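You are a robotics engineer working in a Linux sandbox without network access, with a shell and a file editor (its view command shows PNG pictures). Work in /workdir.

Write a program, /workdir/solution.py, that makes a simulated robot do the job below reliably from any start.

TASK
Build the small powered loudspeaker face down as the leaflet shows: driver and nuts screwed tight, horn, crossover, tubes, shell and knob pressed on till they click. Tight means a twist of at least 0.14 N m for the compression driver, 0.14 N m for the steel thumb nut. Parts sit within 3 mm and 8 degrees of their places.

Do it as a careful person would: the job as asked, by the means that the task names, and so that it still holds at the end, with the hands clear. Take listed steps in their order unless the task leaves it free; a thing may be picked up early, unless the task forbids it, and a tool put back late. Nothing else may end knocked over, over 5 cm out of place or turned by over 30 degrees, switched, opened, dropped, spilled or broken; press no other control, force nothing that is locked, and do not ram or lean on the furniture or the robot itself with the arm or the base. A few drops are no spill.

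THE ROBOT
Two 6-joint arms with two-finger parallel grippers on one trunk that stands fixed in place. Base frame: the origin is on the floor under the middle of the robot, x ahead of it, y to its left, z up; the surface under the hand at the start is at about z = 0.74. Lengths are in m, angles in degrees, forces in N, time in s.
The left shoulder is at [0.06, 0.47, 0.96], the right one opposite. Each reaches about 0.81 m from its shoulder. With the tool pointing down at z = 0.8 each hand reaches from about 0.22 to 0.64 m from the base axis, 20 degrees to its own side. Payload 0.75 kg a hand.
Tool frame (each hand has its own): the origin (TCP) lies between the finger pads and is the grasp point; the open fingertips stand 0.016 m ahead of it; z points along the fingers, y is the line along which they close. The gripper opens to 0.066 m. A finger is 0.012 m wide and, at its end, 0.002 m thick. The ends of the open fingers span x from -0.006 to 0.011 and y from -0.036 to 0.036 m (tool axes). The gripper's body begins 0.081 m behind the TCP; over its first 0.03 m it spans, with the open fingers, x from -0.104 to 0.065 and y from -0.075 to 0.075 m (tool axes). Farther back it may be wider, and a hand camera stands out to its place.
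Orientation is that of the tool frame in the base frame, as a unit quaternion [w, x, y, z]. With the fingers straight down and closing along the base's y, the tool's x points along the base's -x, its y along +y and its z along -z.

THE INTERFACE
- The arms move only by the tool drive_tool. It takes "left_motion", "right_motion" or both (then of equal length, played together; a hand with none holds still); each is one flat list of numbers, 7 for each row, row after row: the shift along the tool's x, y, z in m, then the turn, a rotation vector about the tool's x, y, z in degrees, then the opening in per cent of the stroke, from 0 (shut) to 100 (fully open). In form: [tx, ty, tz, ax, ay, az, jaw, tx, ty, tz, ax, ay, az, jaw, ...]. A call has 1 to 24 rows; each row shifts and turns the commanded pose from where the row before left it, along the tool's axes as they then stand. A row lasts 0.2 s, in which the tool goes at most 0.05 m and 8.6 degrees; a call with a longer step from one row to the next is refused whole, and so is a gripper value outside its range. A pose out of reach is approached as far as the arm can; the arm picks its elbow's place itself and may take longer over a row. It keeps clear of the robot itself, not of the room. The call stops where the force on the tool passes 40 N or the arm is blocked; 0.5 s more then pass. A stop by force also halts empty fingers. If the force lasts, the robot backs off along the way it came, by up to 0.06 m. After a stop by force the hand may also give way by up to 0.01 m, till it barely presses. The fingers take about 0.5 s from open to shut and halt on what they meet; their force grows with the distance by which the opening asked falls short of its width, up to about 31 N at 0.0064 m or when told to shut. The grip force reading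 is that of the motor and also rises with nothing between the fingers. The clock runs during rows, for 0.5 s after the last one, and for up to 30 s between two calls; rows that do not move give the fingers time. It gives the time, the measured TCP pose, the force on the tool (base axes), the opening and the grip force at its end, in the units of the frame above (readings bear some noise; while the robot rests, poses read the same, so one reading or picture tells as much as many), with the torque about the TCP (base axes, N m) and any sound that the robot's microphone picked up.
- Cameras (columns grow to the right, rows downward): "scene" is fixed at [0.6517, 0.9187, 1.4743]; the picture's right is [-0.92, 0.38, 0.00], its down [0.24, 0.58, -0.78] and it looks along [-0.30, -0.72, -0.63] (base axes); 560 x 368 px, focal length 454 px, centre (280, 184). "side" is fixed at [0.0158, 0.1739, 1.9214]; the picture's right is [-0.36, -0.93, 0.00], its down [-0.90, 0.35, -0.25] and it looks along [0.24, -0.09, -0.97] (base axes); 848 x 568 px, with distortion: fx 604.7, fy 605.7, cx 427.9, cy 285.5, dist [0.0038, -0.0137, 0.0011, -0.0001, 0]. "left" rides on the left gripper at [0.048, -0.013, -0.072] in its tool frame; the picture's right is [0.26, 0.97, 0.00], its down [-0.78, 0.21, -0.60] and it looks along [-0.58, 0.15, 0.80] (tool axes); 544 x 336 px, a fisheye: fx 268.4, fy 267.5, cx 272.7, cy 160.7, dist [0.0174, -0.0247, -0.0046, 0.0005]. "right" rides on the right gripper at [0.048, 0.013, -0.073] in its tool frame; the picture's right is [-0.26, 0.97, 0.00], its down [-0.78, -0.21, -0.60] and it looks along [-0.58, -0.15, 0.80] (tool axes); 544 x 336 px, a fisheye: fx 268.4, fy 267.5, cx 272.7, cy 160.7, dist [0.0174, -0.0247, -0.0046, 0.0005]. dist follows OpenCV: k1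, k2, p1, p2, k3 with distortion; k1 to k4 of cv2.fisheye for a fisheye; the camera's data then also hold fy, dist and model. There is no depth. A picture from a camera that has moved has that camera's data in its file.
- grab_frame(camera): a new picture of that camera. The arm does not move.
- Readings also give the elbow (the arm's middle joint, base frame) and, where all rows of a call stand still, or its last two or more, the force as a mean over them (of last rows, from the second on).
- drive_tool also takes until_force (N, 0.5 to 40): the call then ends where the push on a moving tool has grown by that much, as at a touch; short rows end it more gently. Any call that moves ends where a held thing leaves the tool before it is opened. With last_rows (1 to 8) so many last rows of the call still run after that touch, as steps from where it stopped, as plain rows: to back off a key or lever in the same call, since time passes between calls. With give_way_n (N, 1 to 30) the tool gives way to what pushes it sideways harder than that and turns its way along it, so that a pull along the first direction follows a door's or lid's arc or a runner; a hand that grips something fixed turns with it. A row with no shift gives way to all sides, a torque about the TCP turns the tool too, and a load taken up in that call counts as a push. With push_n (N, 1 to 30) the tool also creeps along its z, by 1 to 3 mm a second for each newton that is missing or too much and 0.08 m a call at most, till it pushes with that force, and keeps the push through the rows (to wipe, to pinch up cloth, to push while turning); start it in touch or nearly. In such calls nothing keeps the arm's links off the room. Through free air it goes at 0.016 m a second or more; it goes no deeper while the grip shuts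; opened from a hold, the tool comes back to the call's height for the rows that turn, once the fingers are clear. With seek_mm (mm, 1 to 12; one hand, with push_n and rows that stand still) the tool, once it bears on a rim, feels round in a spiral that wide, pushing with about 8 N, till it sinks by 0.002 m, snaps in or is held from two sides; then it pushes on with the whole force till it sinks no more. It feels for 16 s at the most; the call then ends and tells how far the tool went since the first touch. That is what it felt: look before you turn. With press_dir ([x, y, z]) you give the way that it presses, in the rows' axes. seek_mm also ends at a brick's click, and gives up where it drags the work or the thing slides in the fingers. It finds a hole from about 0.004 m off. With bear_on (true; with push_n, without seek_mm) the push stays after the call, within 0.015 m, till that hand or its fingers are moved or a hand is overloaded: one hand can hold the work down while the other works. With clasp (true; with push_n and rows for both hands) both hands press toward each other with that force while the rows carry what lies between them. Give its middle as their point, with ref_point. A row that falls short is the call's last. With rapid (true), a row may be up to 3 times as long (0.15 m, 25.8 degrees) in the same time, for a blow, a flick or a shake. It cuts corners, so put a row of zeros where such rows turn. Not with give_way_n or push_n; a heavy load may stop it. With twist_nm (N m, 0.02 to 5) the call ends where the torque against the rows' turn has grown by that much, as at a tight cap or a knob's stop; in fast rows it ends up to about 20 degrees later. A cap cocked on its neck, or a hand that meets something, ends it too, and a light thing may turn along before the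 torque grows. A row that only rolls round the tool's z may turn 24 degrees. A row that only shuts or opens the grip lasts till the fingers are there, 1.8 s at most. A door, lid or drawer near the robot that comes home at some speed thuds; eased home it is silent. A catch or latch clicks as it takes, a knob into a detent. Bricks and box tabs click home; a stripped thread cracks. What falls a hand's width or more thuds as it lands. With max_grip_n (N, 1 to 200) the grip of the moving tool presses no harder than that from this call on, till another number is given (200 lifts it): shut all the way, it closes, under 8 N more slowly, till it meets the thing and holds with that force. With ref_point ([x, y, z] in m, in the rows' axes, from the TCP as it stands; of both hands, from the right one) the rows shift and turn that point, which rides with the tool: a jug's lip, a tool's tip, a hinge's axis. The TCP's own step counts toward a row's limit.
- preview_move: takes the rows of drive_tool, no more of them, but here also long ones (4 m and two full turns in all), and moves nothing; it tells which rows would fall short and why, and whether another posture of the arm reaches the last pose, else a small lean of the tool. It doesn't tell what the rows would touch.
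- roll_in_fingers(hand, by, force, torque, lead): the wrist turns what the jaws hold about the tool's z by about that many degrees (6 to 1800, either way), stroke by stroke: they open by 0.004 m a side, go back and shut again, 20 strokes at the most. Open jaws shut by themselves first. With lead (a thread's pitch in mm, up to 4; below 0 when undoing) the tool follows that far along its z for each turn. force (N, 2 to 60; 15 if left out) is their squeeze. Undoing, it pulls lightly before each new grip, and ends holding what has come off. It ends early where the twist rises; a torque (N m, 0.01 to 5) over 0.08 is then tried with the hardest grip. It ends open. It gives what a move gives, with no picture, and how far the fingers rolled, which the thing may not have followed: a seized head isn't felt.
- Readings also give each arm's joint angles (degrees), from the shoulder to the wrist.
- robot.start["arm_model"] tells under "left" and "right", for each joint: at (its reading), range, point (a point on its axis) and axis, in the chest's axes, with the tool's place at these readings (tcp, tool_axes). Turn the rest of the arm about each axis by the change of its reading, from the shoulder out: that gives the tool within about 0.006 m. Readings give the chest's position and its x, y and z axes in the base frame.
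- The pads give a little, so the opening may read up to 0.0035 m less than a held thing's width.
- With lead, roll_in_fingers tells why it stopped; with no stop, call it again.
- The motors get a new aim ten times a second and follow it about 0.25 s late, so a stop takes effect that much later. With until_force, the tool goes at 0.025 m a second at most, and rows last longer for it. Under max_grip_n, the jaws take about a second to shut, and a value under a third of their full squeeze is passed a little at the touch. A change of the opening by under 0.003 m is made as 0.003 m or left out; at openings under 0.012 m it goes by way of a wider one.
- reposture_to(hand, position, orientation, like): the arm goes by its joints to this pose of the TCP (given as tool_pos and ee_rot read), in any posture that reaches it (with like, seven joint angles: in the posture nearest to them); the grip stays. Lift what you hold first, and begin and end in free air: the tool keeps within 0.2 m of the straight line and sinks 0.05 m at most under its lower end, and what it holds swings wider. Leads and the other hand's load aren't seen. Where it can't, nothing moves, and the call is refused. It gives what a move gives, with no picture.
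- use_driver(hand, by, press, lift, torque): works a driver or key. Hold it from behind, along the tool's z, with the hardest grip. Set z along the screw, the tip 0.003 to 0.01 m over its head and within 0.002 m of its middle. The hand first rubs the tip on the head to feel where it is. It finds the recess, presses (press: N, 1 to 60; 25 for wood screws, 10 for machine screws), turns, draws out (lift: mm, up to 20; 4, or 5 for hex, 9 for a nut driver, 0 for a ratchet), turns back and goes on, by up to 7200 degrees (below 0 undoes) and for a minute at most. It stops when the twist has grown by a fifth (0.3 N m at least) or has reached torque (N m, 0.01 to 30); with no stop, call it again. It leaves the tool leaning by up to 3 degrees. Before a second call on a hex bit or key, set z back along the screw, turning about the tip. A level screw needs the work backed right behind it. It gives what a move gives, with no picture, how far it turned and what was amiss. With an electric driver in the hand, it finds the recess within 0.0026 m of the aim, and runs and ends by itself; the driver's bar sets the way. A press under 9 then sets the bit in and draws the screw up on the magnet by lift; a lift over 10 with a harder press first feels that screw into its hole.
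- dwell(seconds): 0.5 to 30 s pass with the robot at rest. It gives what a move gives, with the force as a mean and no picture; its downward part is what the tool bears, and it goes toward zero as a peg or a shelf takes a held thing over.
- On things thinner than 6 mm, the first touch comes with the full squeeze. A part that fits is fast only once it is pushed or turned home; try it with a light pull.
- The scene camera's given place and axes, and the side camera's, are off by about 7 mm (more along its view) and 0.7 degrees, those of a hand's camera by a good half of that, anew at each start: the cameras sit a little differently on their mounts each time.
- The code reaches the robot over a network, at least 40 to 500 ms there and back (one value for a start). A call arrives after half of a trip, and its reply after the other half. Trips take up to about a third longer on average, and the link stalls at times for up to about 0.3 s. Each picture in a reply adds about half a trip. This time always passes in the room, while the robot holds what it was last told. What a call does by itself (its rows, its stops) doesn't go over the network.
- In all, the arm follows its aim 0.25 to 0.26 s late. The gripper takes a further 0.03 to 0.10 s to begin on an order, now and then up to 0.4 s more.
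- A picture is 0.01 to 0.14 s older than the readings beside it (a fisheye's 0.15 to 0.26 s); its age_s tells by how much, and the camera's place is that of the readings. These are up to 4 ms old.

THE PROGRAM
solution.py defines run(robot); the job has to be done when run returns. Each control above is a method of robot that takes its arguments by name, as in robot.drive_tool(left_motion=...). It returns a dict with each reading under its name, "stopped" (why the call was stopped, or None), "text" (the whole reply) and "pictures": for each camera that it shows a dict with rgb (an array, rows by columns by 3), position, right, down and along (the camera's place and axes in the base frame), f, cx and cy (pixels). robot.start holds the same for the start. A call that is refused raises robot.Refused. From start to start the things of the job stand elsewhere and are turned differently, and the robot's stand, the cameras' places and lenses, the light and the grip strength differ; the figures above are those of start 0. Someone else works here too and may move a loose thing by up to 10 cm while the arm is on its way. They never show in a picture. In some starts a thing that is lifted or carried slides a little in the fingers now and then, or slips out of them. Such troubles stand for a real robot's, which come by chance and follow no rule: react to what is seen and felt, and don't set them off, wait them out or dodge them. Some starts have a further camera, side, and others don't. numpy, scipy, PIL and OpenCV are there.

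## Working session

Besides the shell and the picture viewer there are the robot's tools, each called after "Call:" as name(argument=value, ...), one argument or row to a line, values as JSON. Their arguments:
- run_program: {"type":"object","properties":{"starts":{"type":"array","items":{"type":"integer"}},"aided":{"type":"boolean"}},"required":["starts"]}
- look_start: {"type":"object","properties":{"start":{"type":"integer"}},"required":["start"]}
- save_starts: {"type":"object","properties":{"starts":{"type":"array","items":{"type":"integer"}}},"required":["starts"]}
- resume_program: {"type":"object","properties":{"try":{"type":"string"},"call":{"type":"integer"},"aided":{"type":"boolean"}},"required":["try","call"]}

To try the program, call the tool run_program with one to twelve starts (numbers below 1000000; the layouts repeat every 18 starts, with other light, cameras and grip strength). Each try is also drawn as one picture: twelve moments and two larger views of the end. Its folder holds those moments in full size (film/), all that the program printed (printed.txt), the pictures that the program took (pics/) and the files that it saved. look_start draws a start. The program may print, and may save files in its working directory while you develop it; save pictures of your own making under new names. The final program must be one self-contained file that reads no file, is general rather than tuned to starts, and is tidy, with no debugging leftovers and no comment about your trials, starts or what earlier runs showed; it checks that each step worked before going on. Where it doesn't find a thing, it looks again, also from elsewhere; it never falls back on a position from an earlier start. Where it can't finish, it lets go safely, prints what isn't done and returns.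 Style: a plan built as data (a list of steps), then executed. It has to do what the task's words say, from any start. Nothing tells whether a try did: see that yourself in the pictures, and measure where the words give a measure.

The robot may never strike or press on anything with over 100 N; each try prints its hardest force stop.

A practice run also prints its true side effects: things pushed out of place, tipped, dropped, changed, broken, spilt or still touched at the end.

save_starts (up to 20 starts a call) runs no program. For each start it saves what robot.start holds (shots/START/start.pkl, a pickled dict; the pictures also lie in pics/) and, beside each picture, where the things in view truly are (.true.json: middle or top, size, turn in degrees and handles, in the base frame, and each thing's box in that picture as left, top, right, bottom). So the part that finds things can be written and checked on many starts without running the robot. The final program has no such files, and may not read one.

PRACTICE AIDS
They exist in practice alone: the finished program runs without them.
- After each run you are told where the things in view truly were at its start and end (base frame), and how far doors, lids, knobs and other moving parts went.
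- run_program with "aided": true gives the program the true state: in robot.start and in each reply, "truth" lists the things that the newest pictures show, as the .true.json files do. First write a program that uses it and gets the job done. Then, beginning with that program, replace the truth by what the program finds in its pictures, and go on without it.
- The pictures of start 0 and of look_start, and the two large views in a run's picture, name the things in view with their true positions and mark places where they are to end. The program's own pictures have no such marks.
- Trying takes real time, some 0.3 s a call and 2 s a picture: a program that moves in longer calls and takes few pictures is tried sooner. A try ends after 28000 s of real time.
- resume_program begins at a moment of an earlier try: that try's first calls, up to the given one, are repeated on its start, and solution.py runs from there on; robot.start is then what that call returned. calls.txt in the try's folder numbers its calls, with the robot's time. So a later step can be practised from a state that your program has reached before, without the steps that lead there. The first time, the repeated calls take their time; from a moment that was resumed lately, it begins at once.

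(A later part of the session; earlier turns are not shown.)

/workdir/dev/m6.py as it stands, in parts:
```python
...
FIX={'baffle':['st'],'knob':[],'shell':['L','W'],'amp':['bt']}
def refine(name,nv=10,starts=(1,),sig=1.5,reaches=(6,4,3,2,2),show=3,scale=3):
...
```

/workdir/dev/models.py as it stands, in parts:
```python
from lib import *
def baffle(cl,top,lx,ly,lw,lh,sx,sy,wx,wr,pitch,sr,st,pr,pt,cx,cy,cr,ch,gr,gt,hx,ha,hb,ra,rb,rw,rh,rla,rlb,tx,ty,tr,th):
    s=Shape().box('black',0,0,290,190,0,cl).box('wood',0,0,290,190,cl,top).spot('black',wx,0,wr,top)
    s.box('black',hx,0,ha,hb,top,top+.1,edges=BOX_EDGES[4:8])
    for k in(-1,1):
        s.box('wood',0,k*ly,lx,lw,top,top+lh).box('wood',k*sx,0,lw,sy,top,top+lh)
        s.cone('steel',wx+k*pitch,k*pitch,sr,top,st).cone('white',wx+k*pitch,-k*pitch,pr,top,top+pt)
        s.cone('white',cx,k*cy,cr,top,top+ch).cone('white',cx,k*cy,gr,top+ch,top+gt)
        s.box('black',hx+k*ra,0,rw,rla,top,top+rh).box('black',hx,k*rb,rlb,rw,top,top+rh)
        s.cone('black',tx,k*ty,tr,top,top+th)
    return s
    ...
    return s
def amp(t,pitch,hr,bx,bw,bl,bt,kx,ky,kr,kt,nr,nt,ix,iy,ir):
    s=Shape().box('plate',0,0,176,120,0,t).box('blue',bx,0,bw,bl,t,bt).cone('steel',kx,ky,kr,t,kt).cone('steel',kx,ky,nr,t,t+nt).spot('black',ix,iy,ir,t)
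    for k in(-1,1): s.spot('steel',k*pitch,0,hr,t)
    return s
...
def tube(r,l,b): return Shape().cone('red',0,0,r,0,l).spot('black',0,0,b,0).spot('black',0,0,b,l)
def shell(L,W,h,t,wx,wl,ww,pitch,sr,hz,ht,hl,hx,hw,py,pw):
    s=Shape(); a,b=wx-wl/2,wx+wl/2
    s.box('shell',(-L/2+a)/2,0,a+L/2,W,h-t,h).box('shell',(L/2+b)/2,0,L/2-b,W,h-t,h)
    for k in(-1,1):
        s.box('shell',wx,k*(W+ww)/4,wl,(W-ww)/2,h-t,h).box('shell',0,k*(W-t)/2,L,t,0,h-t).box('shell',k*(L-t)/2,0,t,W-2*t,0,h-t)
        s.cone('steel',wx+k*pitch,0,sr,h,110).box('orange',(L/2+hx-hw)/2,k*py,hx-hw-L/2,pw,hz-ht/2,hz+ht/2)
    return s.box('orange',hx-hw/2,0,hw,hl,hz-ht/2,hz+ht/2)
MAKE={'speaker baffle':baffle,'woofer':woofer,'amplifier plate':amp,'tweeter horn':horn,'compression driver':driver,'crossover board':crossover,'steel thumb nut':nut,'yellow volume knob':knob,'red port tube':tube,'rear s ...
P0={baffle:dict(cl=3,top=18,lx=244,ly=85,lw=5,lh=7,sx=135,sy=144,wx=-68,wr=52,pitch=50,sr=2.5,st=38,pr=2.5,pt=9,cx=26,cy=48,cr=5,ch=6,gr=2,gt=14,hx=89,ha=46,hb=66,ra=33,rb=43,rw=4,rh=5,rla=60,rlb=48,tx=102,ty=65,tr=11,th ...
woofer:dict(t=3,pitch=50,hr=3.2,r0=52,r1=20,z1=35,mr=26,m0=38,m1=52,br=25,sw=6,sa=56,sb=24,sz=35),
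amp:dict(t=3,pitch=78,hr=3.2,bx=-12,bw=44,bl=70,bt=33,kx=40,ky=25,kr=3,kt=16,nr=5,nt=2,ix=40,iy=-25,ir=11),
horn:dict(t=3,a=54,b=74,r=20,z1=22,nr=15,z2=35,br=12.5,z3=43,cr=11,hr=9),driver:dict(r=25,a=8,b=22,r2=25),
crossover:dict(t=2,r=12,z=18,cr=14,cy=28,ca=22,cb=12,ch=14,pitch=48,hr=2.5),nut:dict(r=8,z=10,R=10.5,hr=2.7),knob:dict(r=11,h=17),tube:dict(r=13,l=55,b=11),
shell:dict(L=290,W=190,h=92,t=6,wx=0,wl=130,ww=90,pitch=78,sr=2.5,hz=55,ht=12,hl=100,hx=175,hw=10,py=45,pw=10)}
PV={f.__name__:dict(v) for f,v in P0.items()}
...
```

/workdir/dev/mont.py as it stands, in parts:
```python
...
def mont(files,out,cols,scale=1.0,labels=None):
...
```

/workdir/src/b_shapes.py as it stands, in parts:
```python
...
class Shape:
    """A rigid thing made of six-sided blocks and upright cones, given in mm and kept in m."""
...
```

View /workdir/view/a.png

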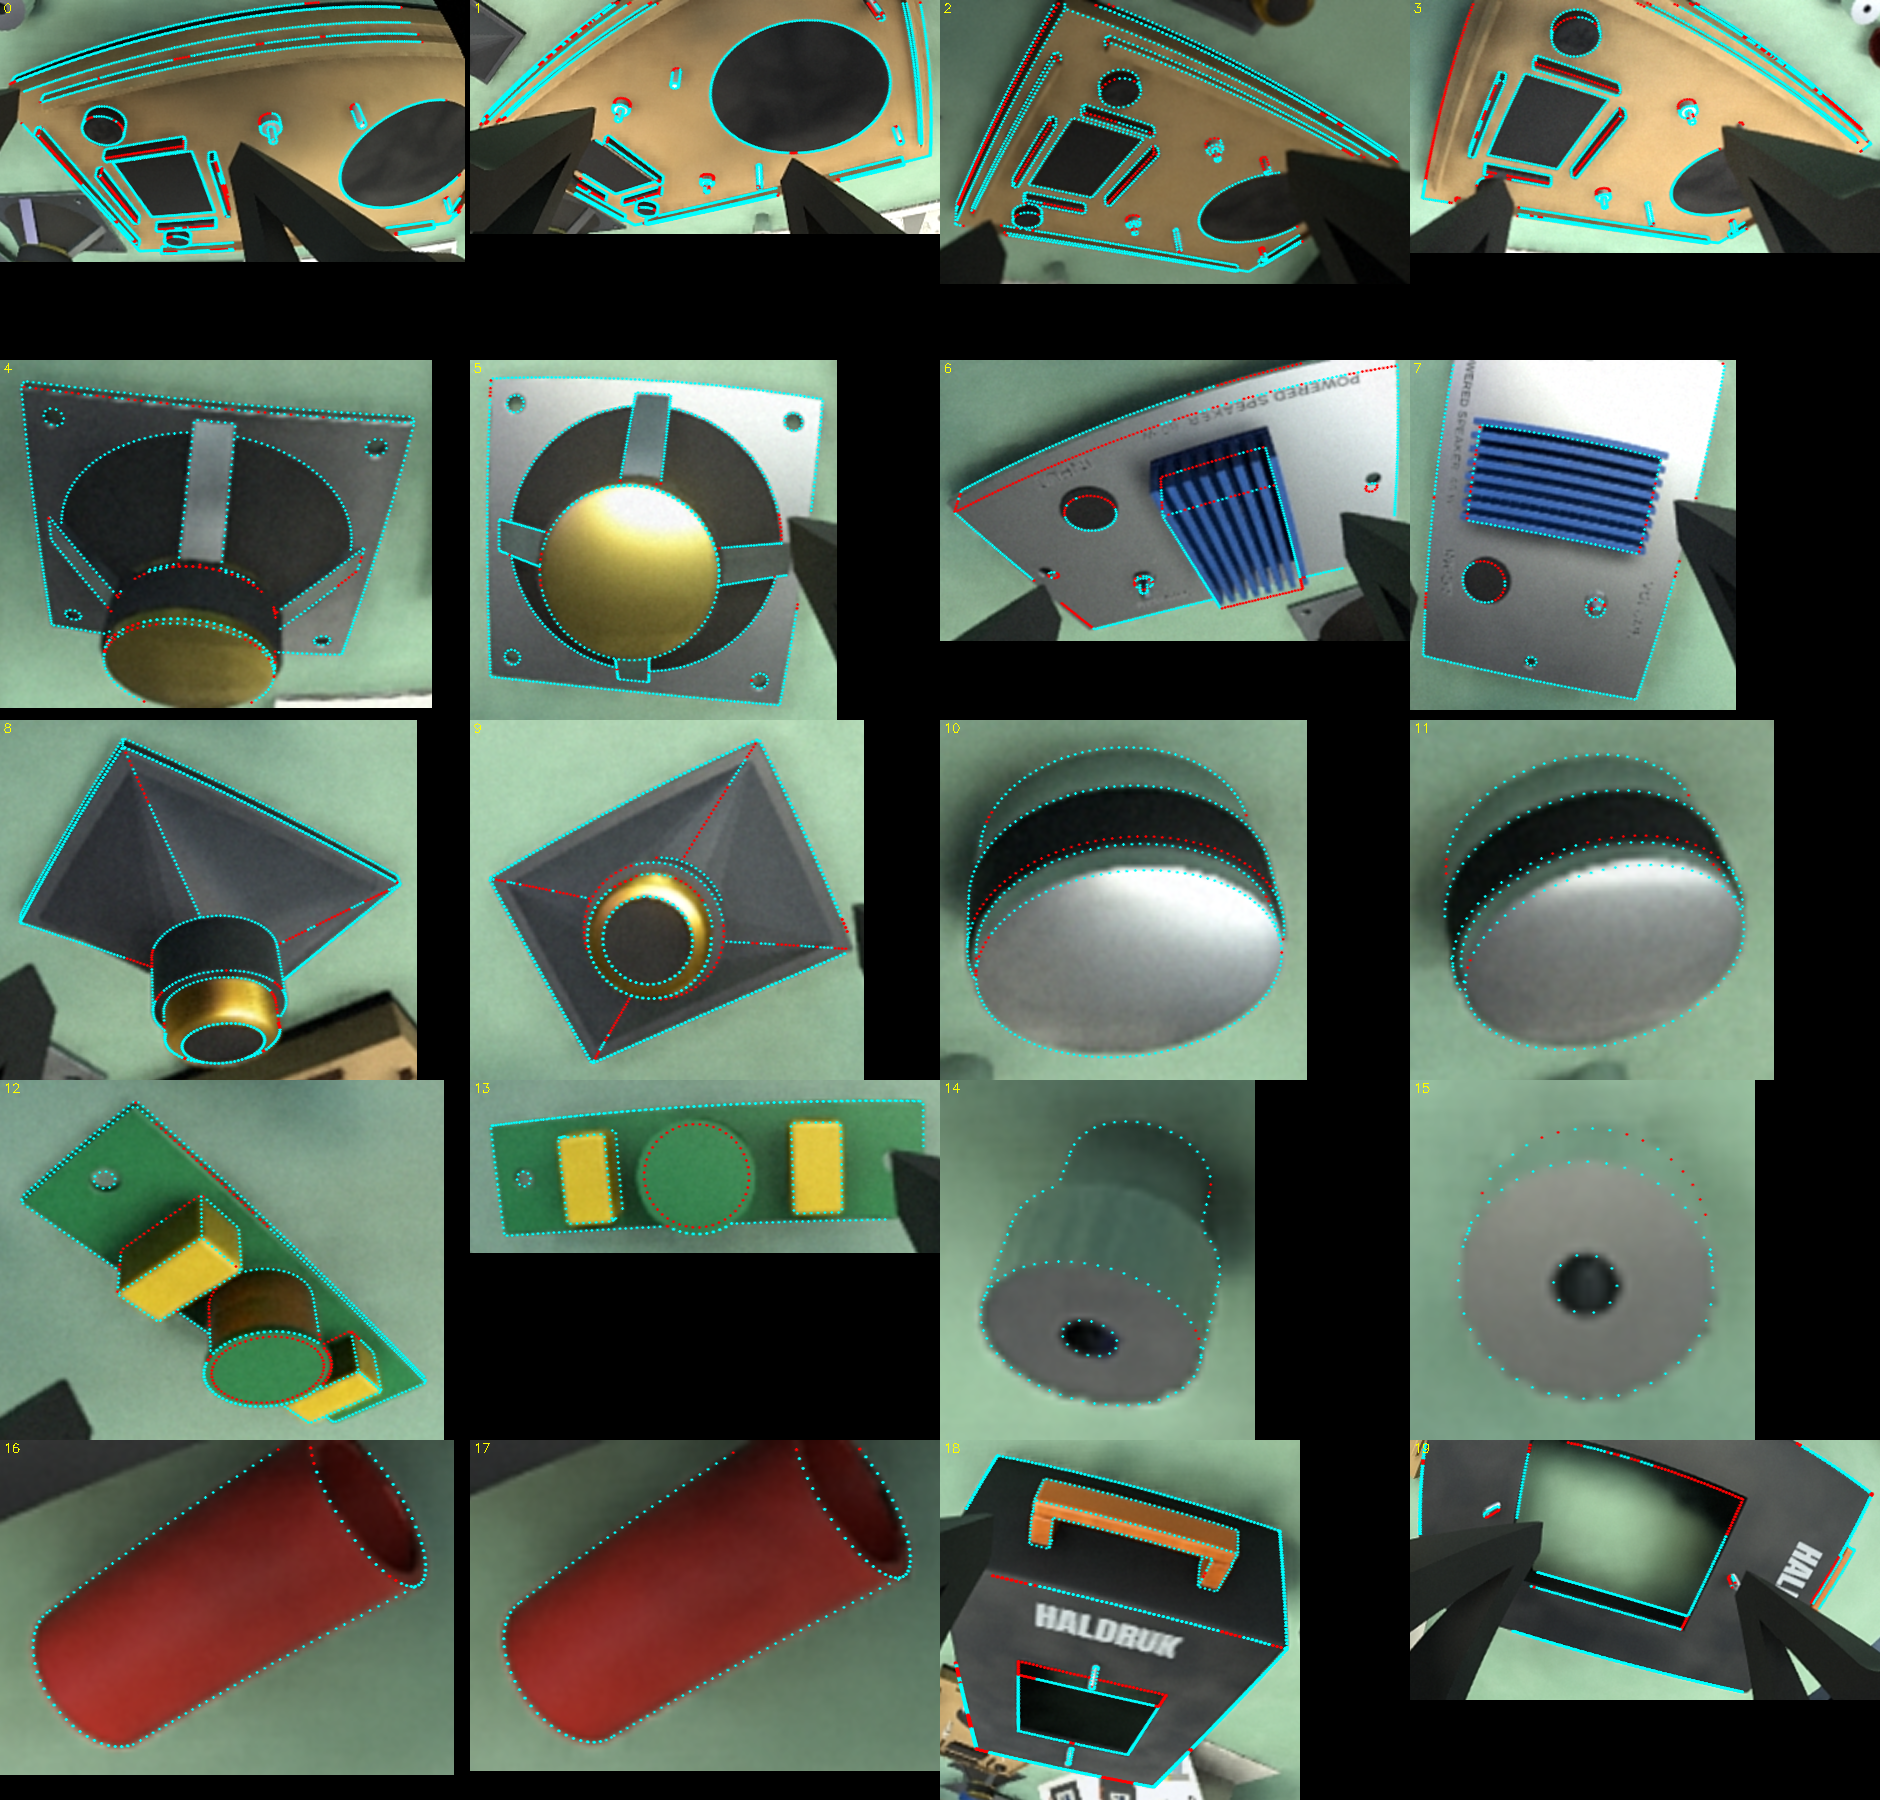

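```bash
cd /workdir/dev; python3 - <<'E'
s=open('models.py').read()
s=s.replace("def baffle(cl,","def baffle(L,W,cl,").replace("box('black',0,0,290,190,0,cl).box('wood',0,0,290,190,cl,top)","box('black',0,0,L,W,0,cl).box('wood',0,0,L,W,cl,top)").replace("baffle:dict(cl=3","baffle:dict(L=290,W=190,cl=3")
s=s.replace("def amp(t,","def amp(u,t,").replace("Shape().box('plate',0,0,176,120,0,t)","Shape().box('plate',0,0,176,120,u,t)").replace("amp:dict(t=3","amp:dict(u=8,t=3")
s=s.replace("def shell(L,W,h,t,","def shell(L,W,h,t,w,").replace("box('shell',0,k*(W-t)/2,L,t,0,h-t).box('shell',k*(L-t)/2,0,t,W-2*t,0,h-t)","box('shell',0,k*(W-w)/2,L,w,0,h-t).box('shell',k*(L-w)/2,0,w,W-2*w,0,h-t)").replace("h=92,t=6,","h=92,t=6,w=5,")
open('models.py','w').write(s)
E
cat > m7.py <<'E'
from m6 import *
import m6
PV['baffle'].update(wx=-68,pitch=50,cx=24,cy=47,hx=88,tx=100,ty=64,ha=46,hb=66,sr=2.2,wr=52,ly=87.5,sx=137,lw=4,lh=6)
PV['amp'].update(u=8,t=11,pitch=77,bx=-18,bw=44,bl=80,kx=39,ky=28,kr=3,kt=22,nt=1.5,ix=39,iy=-28)
PV['shell'].update(t=6,h=94,wl=126,ww=100,wx=0,sr=2.2,ht=16,hw=10); PV['horn'].update(a=53,b=73); PV['tube'].update(b=11); PV['crossover'].update(z=18.5); PV['woofer'].update(m0=35,m1=53,mr=25.5,br=24.5)
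FIX['baffle']='wx pitch cx cy hx tx ty st'.split(); FIX['shell']=['w','L','W','wx']; FIX['tube']=['b']
ims=refine('baffle',30,(1,0,15),show=1,sig=.7)
ims+=refine('amp',6,(1,),show=3,sig=2,reaches=(8,6,4,3,2,2))
ims+=refine('shell',8,(1,),show=4,sig=1,reaches=(6,4,3,2,2))
for n in('horn','woofer','crossover'): refine(n,8,sig=.7,reaches=(3,2,2))
mont(ims,'/workdir/view/a.png',4)
E
time python3 m7.py
```

```text
baffle: L=289.25(0.08) W=188.70(0.07) cl=5.91(0.06) top=19.30(0.05) lx=241.24(0.27) ly=86.66(0.05) lw=1.39(0.06) lh=6.51(0.04) sx=135.64(0.05) sy=140.51(0.33) wr=51.70(0.02) sr=1.42(0.04) pr=1.96(0.04) pt=11.64(0.13) cr=4.86(0.04) ch=5.37(0.10) gr=1.59(0.06) gt=12.95(0.12) ha=45.62(0.06) hb=65.56(0.07) ra=32.75(0.02) rb=42.72(0.03) rw=3.44(0.04) rh=6.19(0.05) rla=59.64(0.12) rlb=43.79(0.11) tr=10.16(0.03) th=6.41(0.08)
amp: u=12.08(0.22) t=14.76(0.17) pitch=76.94(0.32) hr=2.89(0.23) bx=-17.93(0.14) bw=43.81(0.14) bl=79.39(0.26) kx=37.49(0.27) ky=26.69(0.29) kr=1.64(0.28) kt=23.74(0.66) nr=5.32(0.20) nt=-0.52(0.54) ix=36.53(0.22) iy=-27.91(0.21) ir=12.20(0.13)
shell: h=92.31(0.21) t=0.57(0.20) wl=126.06(0.17) ww=98.81(0.23) pitch=77.01(0.24) sr=1.44(0.12) hz=59.50(0.28) ht=17.17(0.44) hl=103.65(0.42) hx=176.22(0.24) hw=9.13(0.33) py=46.84(0.20) pw=10.98(0.36)
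horn: t=3.30(0.09) a=52.21(0.22) b=72.37(0.25) r=22.19(0.33) z1=21.83(0.12) nr=14.86(0.06) z2=36.21(0.13) br=12.46(0.07) z3=43.03(0.14) cr=8.89(0.08) hr=8.89(0.08)
woofer: t=3.56(0.09) pitch=49.97(0.10) hr=3.23(0.10) r0=50.71(0.06) r1=20.00(0.70) z1=33.13(0.49) mr=25.00(0.08) m0=34.38(0.50) m1=54.67(0.11) br=24.88(0.07) sw=6.17(0.07) sa=54.97(0.19) sb=23.97(0.51) sz=34.97(0.52)
crossover: t=1.74(0.12) r=11.57(0.12) z=20.01(0.14) cr=13.12(0.07) cy=27.05(0.07) ca=20.97(0.14) cb=11.21(0.14) ch=13.68(0.14) pitch=47.29(0.22) hr=1.97(0.16)
real	0m37.357s
user	0m59.884s
sys	0m0.954s
```

View /workdir/view/a.png

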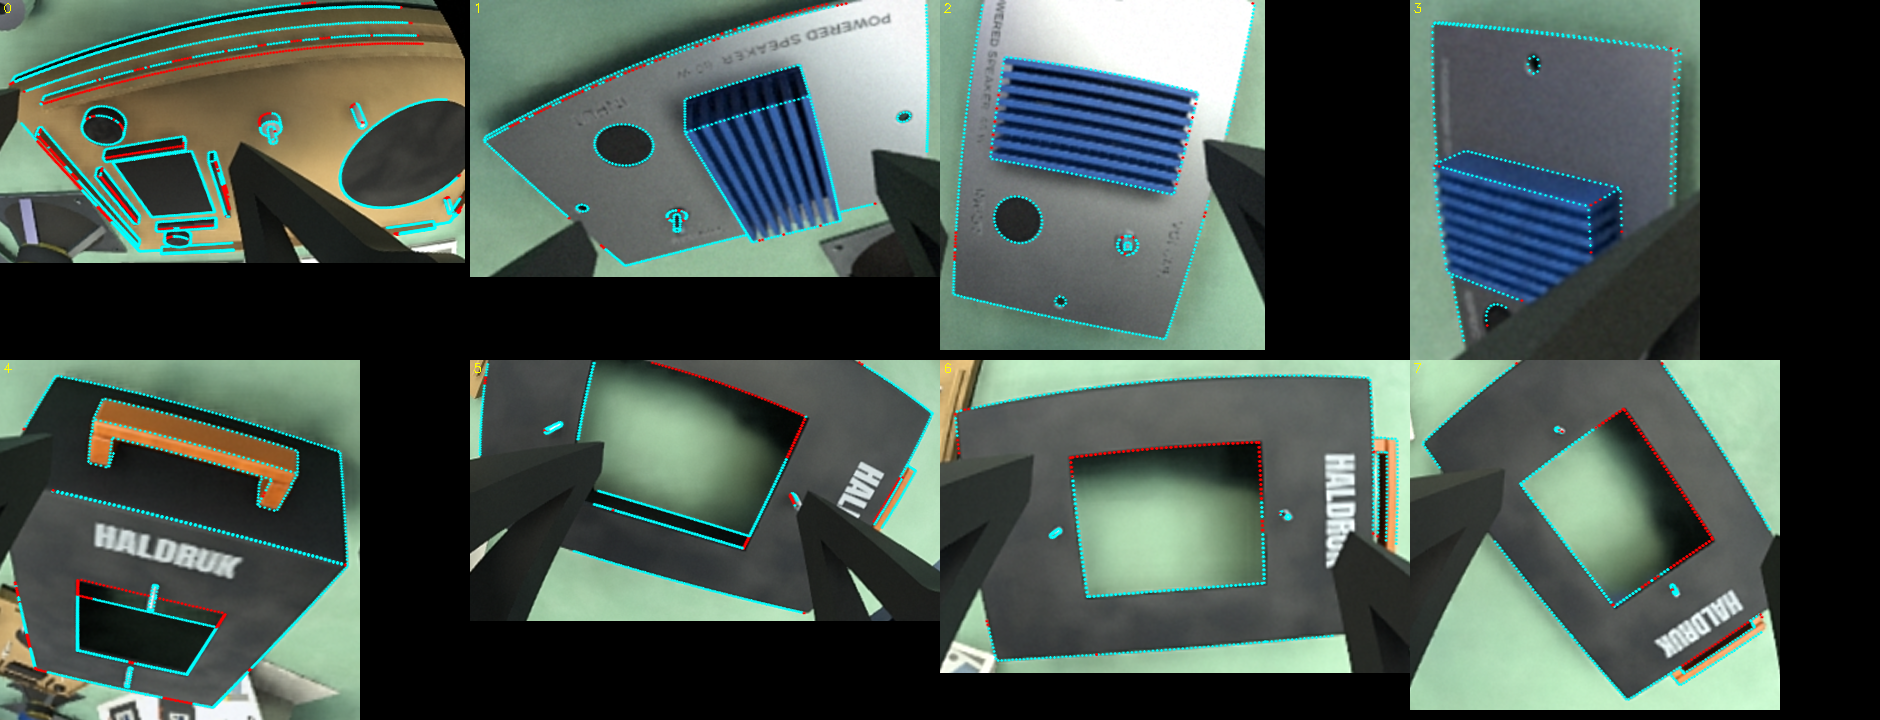

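```bash
cd /workdir; ls; wc -l src/* dev/*.py; cat src/a_geometry.py src/b_shapes.py
```

```text
dev
pics
runs
shots
solution.py
src
start0
view
   74 src/a_geometry.py
  128 src/b_shapes.py
  205 src/d_vision.py
   66 src/e_kinematics.py
   18 dev/k1.py
   13 dev/lay.py
   90 dev/lib.py
   15 dev/m1.py
   10 dev/m2.py
   35 dev/m3.py
   34 dev/m4.py
   34 dev/m5.py
   35 dev/m6.py
   11 dev/m7.py
   62 dev/models.py
   14 dev/mont.py
   64 dev/xlib.py
  908 total
import itertools
from dataclasses import dataclass, field

import cv2
import numpy as np
from scipy.spatial.transform import Rotation

MM = 0.001
UP = np.array([0.0, 0.0, 1.0])


# ---------------------------------------------------------------- geometry

def turn(vector):
    """Rotation matrix of a rotation vector in radians."""
    return cv2.Rodrigues(np.asarray(vector, float))[0]


def rotvec(matrix):
    return Rotation.from_matrix(matrix).as_rotvec()


def about(axis, degrees):
    return turn(np.eye(3)["xyz".index(axis)] * np.radians(degrees))


def pose(position=(0, 0, 0), rotation=np.eye(3)):
    result = np.eye(4)
    result[:3, :3], result[:3, 3] = rotation, position
    return result


def flat_pose(x, y, z, yaw=0.0):
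    return pose((x, y, z), about("z", yaw))


def inverse(a):
    return pose(-a[:3, :3].T @ a[:3, 3], a[:3, :3].T)


def apply(a, points):
    return np.asarray(points) @ a[:3, :3].T + a[:3, 3]


def nudge(step):
    """Pose of a shift and a rotation vector."""
    return pose(step[:3], turn(step[3:6]))


def step_of(a):
    return np.r_[a[:3, 3], rotvec(a[:3, :3])]


def yaw_of(a):
    return np.degrees(np.arctan2(a[1, 0] - a[0, 1], a[0, 0] + a[1, 1]))


def wrap(degrees, period=360.0):
    return (degrees + period / 2) % period - period / 2


def unit(v):
    v = np.asarray(v, float)
    return v / np.maximum(np.linalg.norm(v, axis=-1, keepdims=True), 1e-12)


def norm(v):
    return float(np.linalg.norm(v))


def angle_between(a, b):
    return float(np.degrees(np.arccos(np.clip(unit(a) @ unit(b), -1, 1))))


# ---------------------------------------------------------------- shapes

# Rough colours. None stands for bare metal, which may look like anything.
COLOURS = {
    "table": (150, 195, 155), "wood": (185, 145, 85), "black": (38, 38, 38), "white": (205, 205, 200),
    "grey": (85, 85, 90), "green": (45, 130, 70), "yellow": (215, 175, 45), "red": (185, 45, 40),
    "blue": (45, 85, 165), "orange": (215, 115, 45), "copper": (110, 70, 30), "finger": (28, 30, 26),
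    "shell": (58, 58, 62), "bore": (40, 45, 42), "brass": None, "steel": None, "plate": None, "unknown": None,
}
MATERIALS = list(COLOURS)
PALETTE = np.array([COLOURS[m] or (np.nan,) * 3 for m in MATERIALS], float)
BOX_FACES = ((0, 1, 2), (4, 6, 5), (0, 4, 1), (1, 5, 2), (2, 6, 3), (3, 7, 0))
BOX_EDGES = [(i, (i + 1) % 4) for i in range(4)] + [(4 + i, 4 + (i + 1) % 4) for i in range(4)] + [
    (i, i + 4) for i in range(4)]


class Shape:
    """A rigid thing made of six-sided blocks and upright cones, given in mm and kept in m."""

    def __init__(self):
        self.blocks, self.cones, self.lines, self.rings = [], [], [], []
        self.corners = np.zeros((0, 3))
        self.sampled = {}

    def hull(self, material, corners, edges=BOX_EDGES):
        corners = np.array(corners, float) * MM
        planes = []
        for face in BOX_FACES:
            a, b, c = corners[list(face)]
            normal = unit(np.cross(b - a, c - a))
            normal *= np.sign(normal @ (a - corners.mean(0)))
            planes.append(np.r_[normal, (corners @ normal).max()])
        self.blocks.append((np.array(planes), MATERIALS.index(material)))
        self.lines += [(corners[i], corners[j]) for i, j in edges]
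        self.corners = np.vstack([self.corners, corners])
        return self

    def box(self, material, x, y, length, width, bottom, top, taper=None, edges=BOX_EDGES):
        levels = ((length, width, bottom), (*(taper or (length, width)), top))
        return self.hull(material, [(x + i * a / 2, y + j * b / 2, z) for a, b, z in levels
                                    for i, j in ((-1, -1), (1, -1), (1, 1), (-1, 1))], edges)

    def cone(self, material, x, y, radius, bottom, top, top_radius=None):
        top_radius = radius if top_radius is None else top_radius
        self.cones.append(np.r_[np.array([x, y, radius, top_radius, bottom, top]) * MM, MATERIALS.index(material)])
        for r, z in ((radius, bottom), (top_radius, top)):
            self.rings.append(np.array([x, y, z, r]) * MM)
            rim = [(x + r * np.cos(a), y + r * np.sin(a), z) for a in np.arange(8) * np.pi / 4]
            self.corners = np.vstack([self.corners, np.array(rim) * MM])
        return self

    def spot(self, material, x, y, radius, z):
        """A round mark or hole in a level face."""
        self.cone(material, x, y, radius, z - 0.05, z + 0.05)
        del self.rings[-2]
        return self

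    def outline(self, eye, spacing):
        """Points on all edges and on the cones' contours as seen from eye, with the edges' directions."""
        key = round(np.log(spacing) * 4)
        spacing = np.exp(key / 4)
        if key not in self.sampled:
            parts = [along_line(a, b, spacing) for a, b in self.lines]
            for x, y, z, r in self.rings:
                count = max(8, int(2 * np.pi * r / spacing))
                a = np.arange(count) * 2 * np.pi / count
                parts.append(np.c_[x + r * np.cos(a), y + r * np.sin(a), z + 0 * a, -np.sin(a), np.cos(a), 0 * a])
            self.sampled[key] = np.vstack(parts)
        parts = [self.sampled[key]]
        for x, y, r0, r1, z0, z1, _ in self.cones:
            away = np.hypot(eye[0] - x, eye[1] - y)
            at_eye = r0 + (r1 - r0) * (eye[2] - z0) / (z1 - z0)
            if z1 - z0 > 1.5 * MM and abs(at_eye) < away:
                for side in (-1, 1):
                    a = np.arctan2(eye[1] - y, eye[0] - x) + side * np.arccos(at_eye / away)
                    ends = [np.array([x + r * np.cos(a), y + r * np.sin(a), z]) for r, z in ((r0, z0), (r1, z1))]
                    parts.append(along_line(*ends, spacing))
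        both = np.vstack(parts)
        return both[:, :3], both[:, 3:]

    def cast(self, eye, rays):
        """Distance, material and face number of the first hit of each unit ray from eye."""
        count = len(rays)
        depth, material, face = np.full(count, np.inf), np.zeros(count, int), np.zeros(count, int)
        low, high = self.corners.min(0) - 5 * MM, self.corners.max(0) + 5 * MM
        rays = np.where(np.abs(rays) < 1e-9, 1e-9, rays)
        t0, t1 = (low - eye) / rays, (high - eye) / rays
        chosen = np.flatnonzero(np.maximum(np.minimum(t0, t1).max(1), 0) < np.maximum(t0, t1).min(1))
        if not len(chosen):
            return depth, material, face
        d = rays[chosen]
        hits, kinds, faces = [], [], []
        for planes, kind in self.blocks:
            slope = planes[:, :3] @ d.T
            with np.errstate(divide="ignore", invalid="ignore"):
                t = (planes[:, 3] - planes[:, :3] @ eye)[:, None] / slope
            entering = np.where(slope < 0, t, -np.inf)
            enter, leave = entering.max(0), np.where(slope >= 0, t, np.inf).min(0)
            hits.append(np.where((enter < leave) & (enter > 0), enter, np.inf))
            kinds.append(kind)
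            faces.append(np.rint(planes[:, :3] @ (7, 31, 101)).astype(int)[entering.argmax(0)])
        for x, y, r0, r1, z0, z1, kind in self.cones:
            flare = (r1 - r0) / (z1 - z0)
            ox, oy, at_eye = eye[0] - x, eye[1] - y, r0 + flare * (eye[2] - z0)
            a = d[:, 0] ** 2 + d[:, 1] ** 2 - (flare * d[:, 2]) ** 2
            b = ox * d[:, 0] + oy * d[:, 1] - at_eye * flare * d[:, 2]
            with np.errstate(divide="ignore", invalid="ignore"):
                wall = (-b - np.sqrt(b * b - a * (ox * ox + oy * oy - at_eye ** 2))) / a
            height = eye[2] + wall * d[:, 2]
            wall = np.where((height >= z0) & (height <= z1) & (wall > 0), wall, np.inf)
            z, r = (z1, r1) if eye[2] > z1 else (z0, r0)
            cap = (z - eye[2]) / d[:, 2]
            cap = np.where((cap > 0) & (np.hypot(ox + cap * d[:, 0], oy + cap * d[:, 1]) <= r), cap, np.inf)
            hits.append(np.minimum(wall, cap))
            kinds.append(int(kind))
            faces.append(np.where(cap < wall, 101, 500))
        first, columns = np.argmin(hits, 0), np.arange(len(d))
        depth[chosen] = np.array(hits)[first, columns]
        material[chosen], face[chosen] = np.array(kinds)[first], np.array(faces)[first, columns]
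        return depth, material, face


def along_line(a, b, spacing):
    count = max(1, int(round(norm(b - a) / spacing)))
    share = (np.arange(count)[:, None] + 0.5) / count
    return np.c_[a + share * (b - a), np.tile(unit(b - a), (count, 1))]
```

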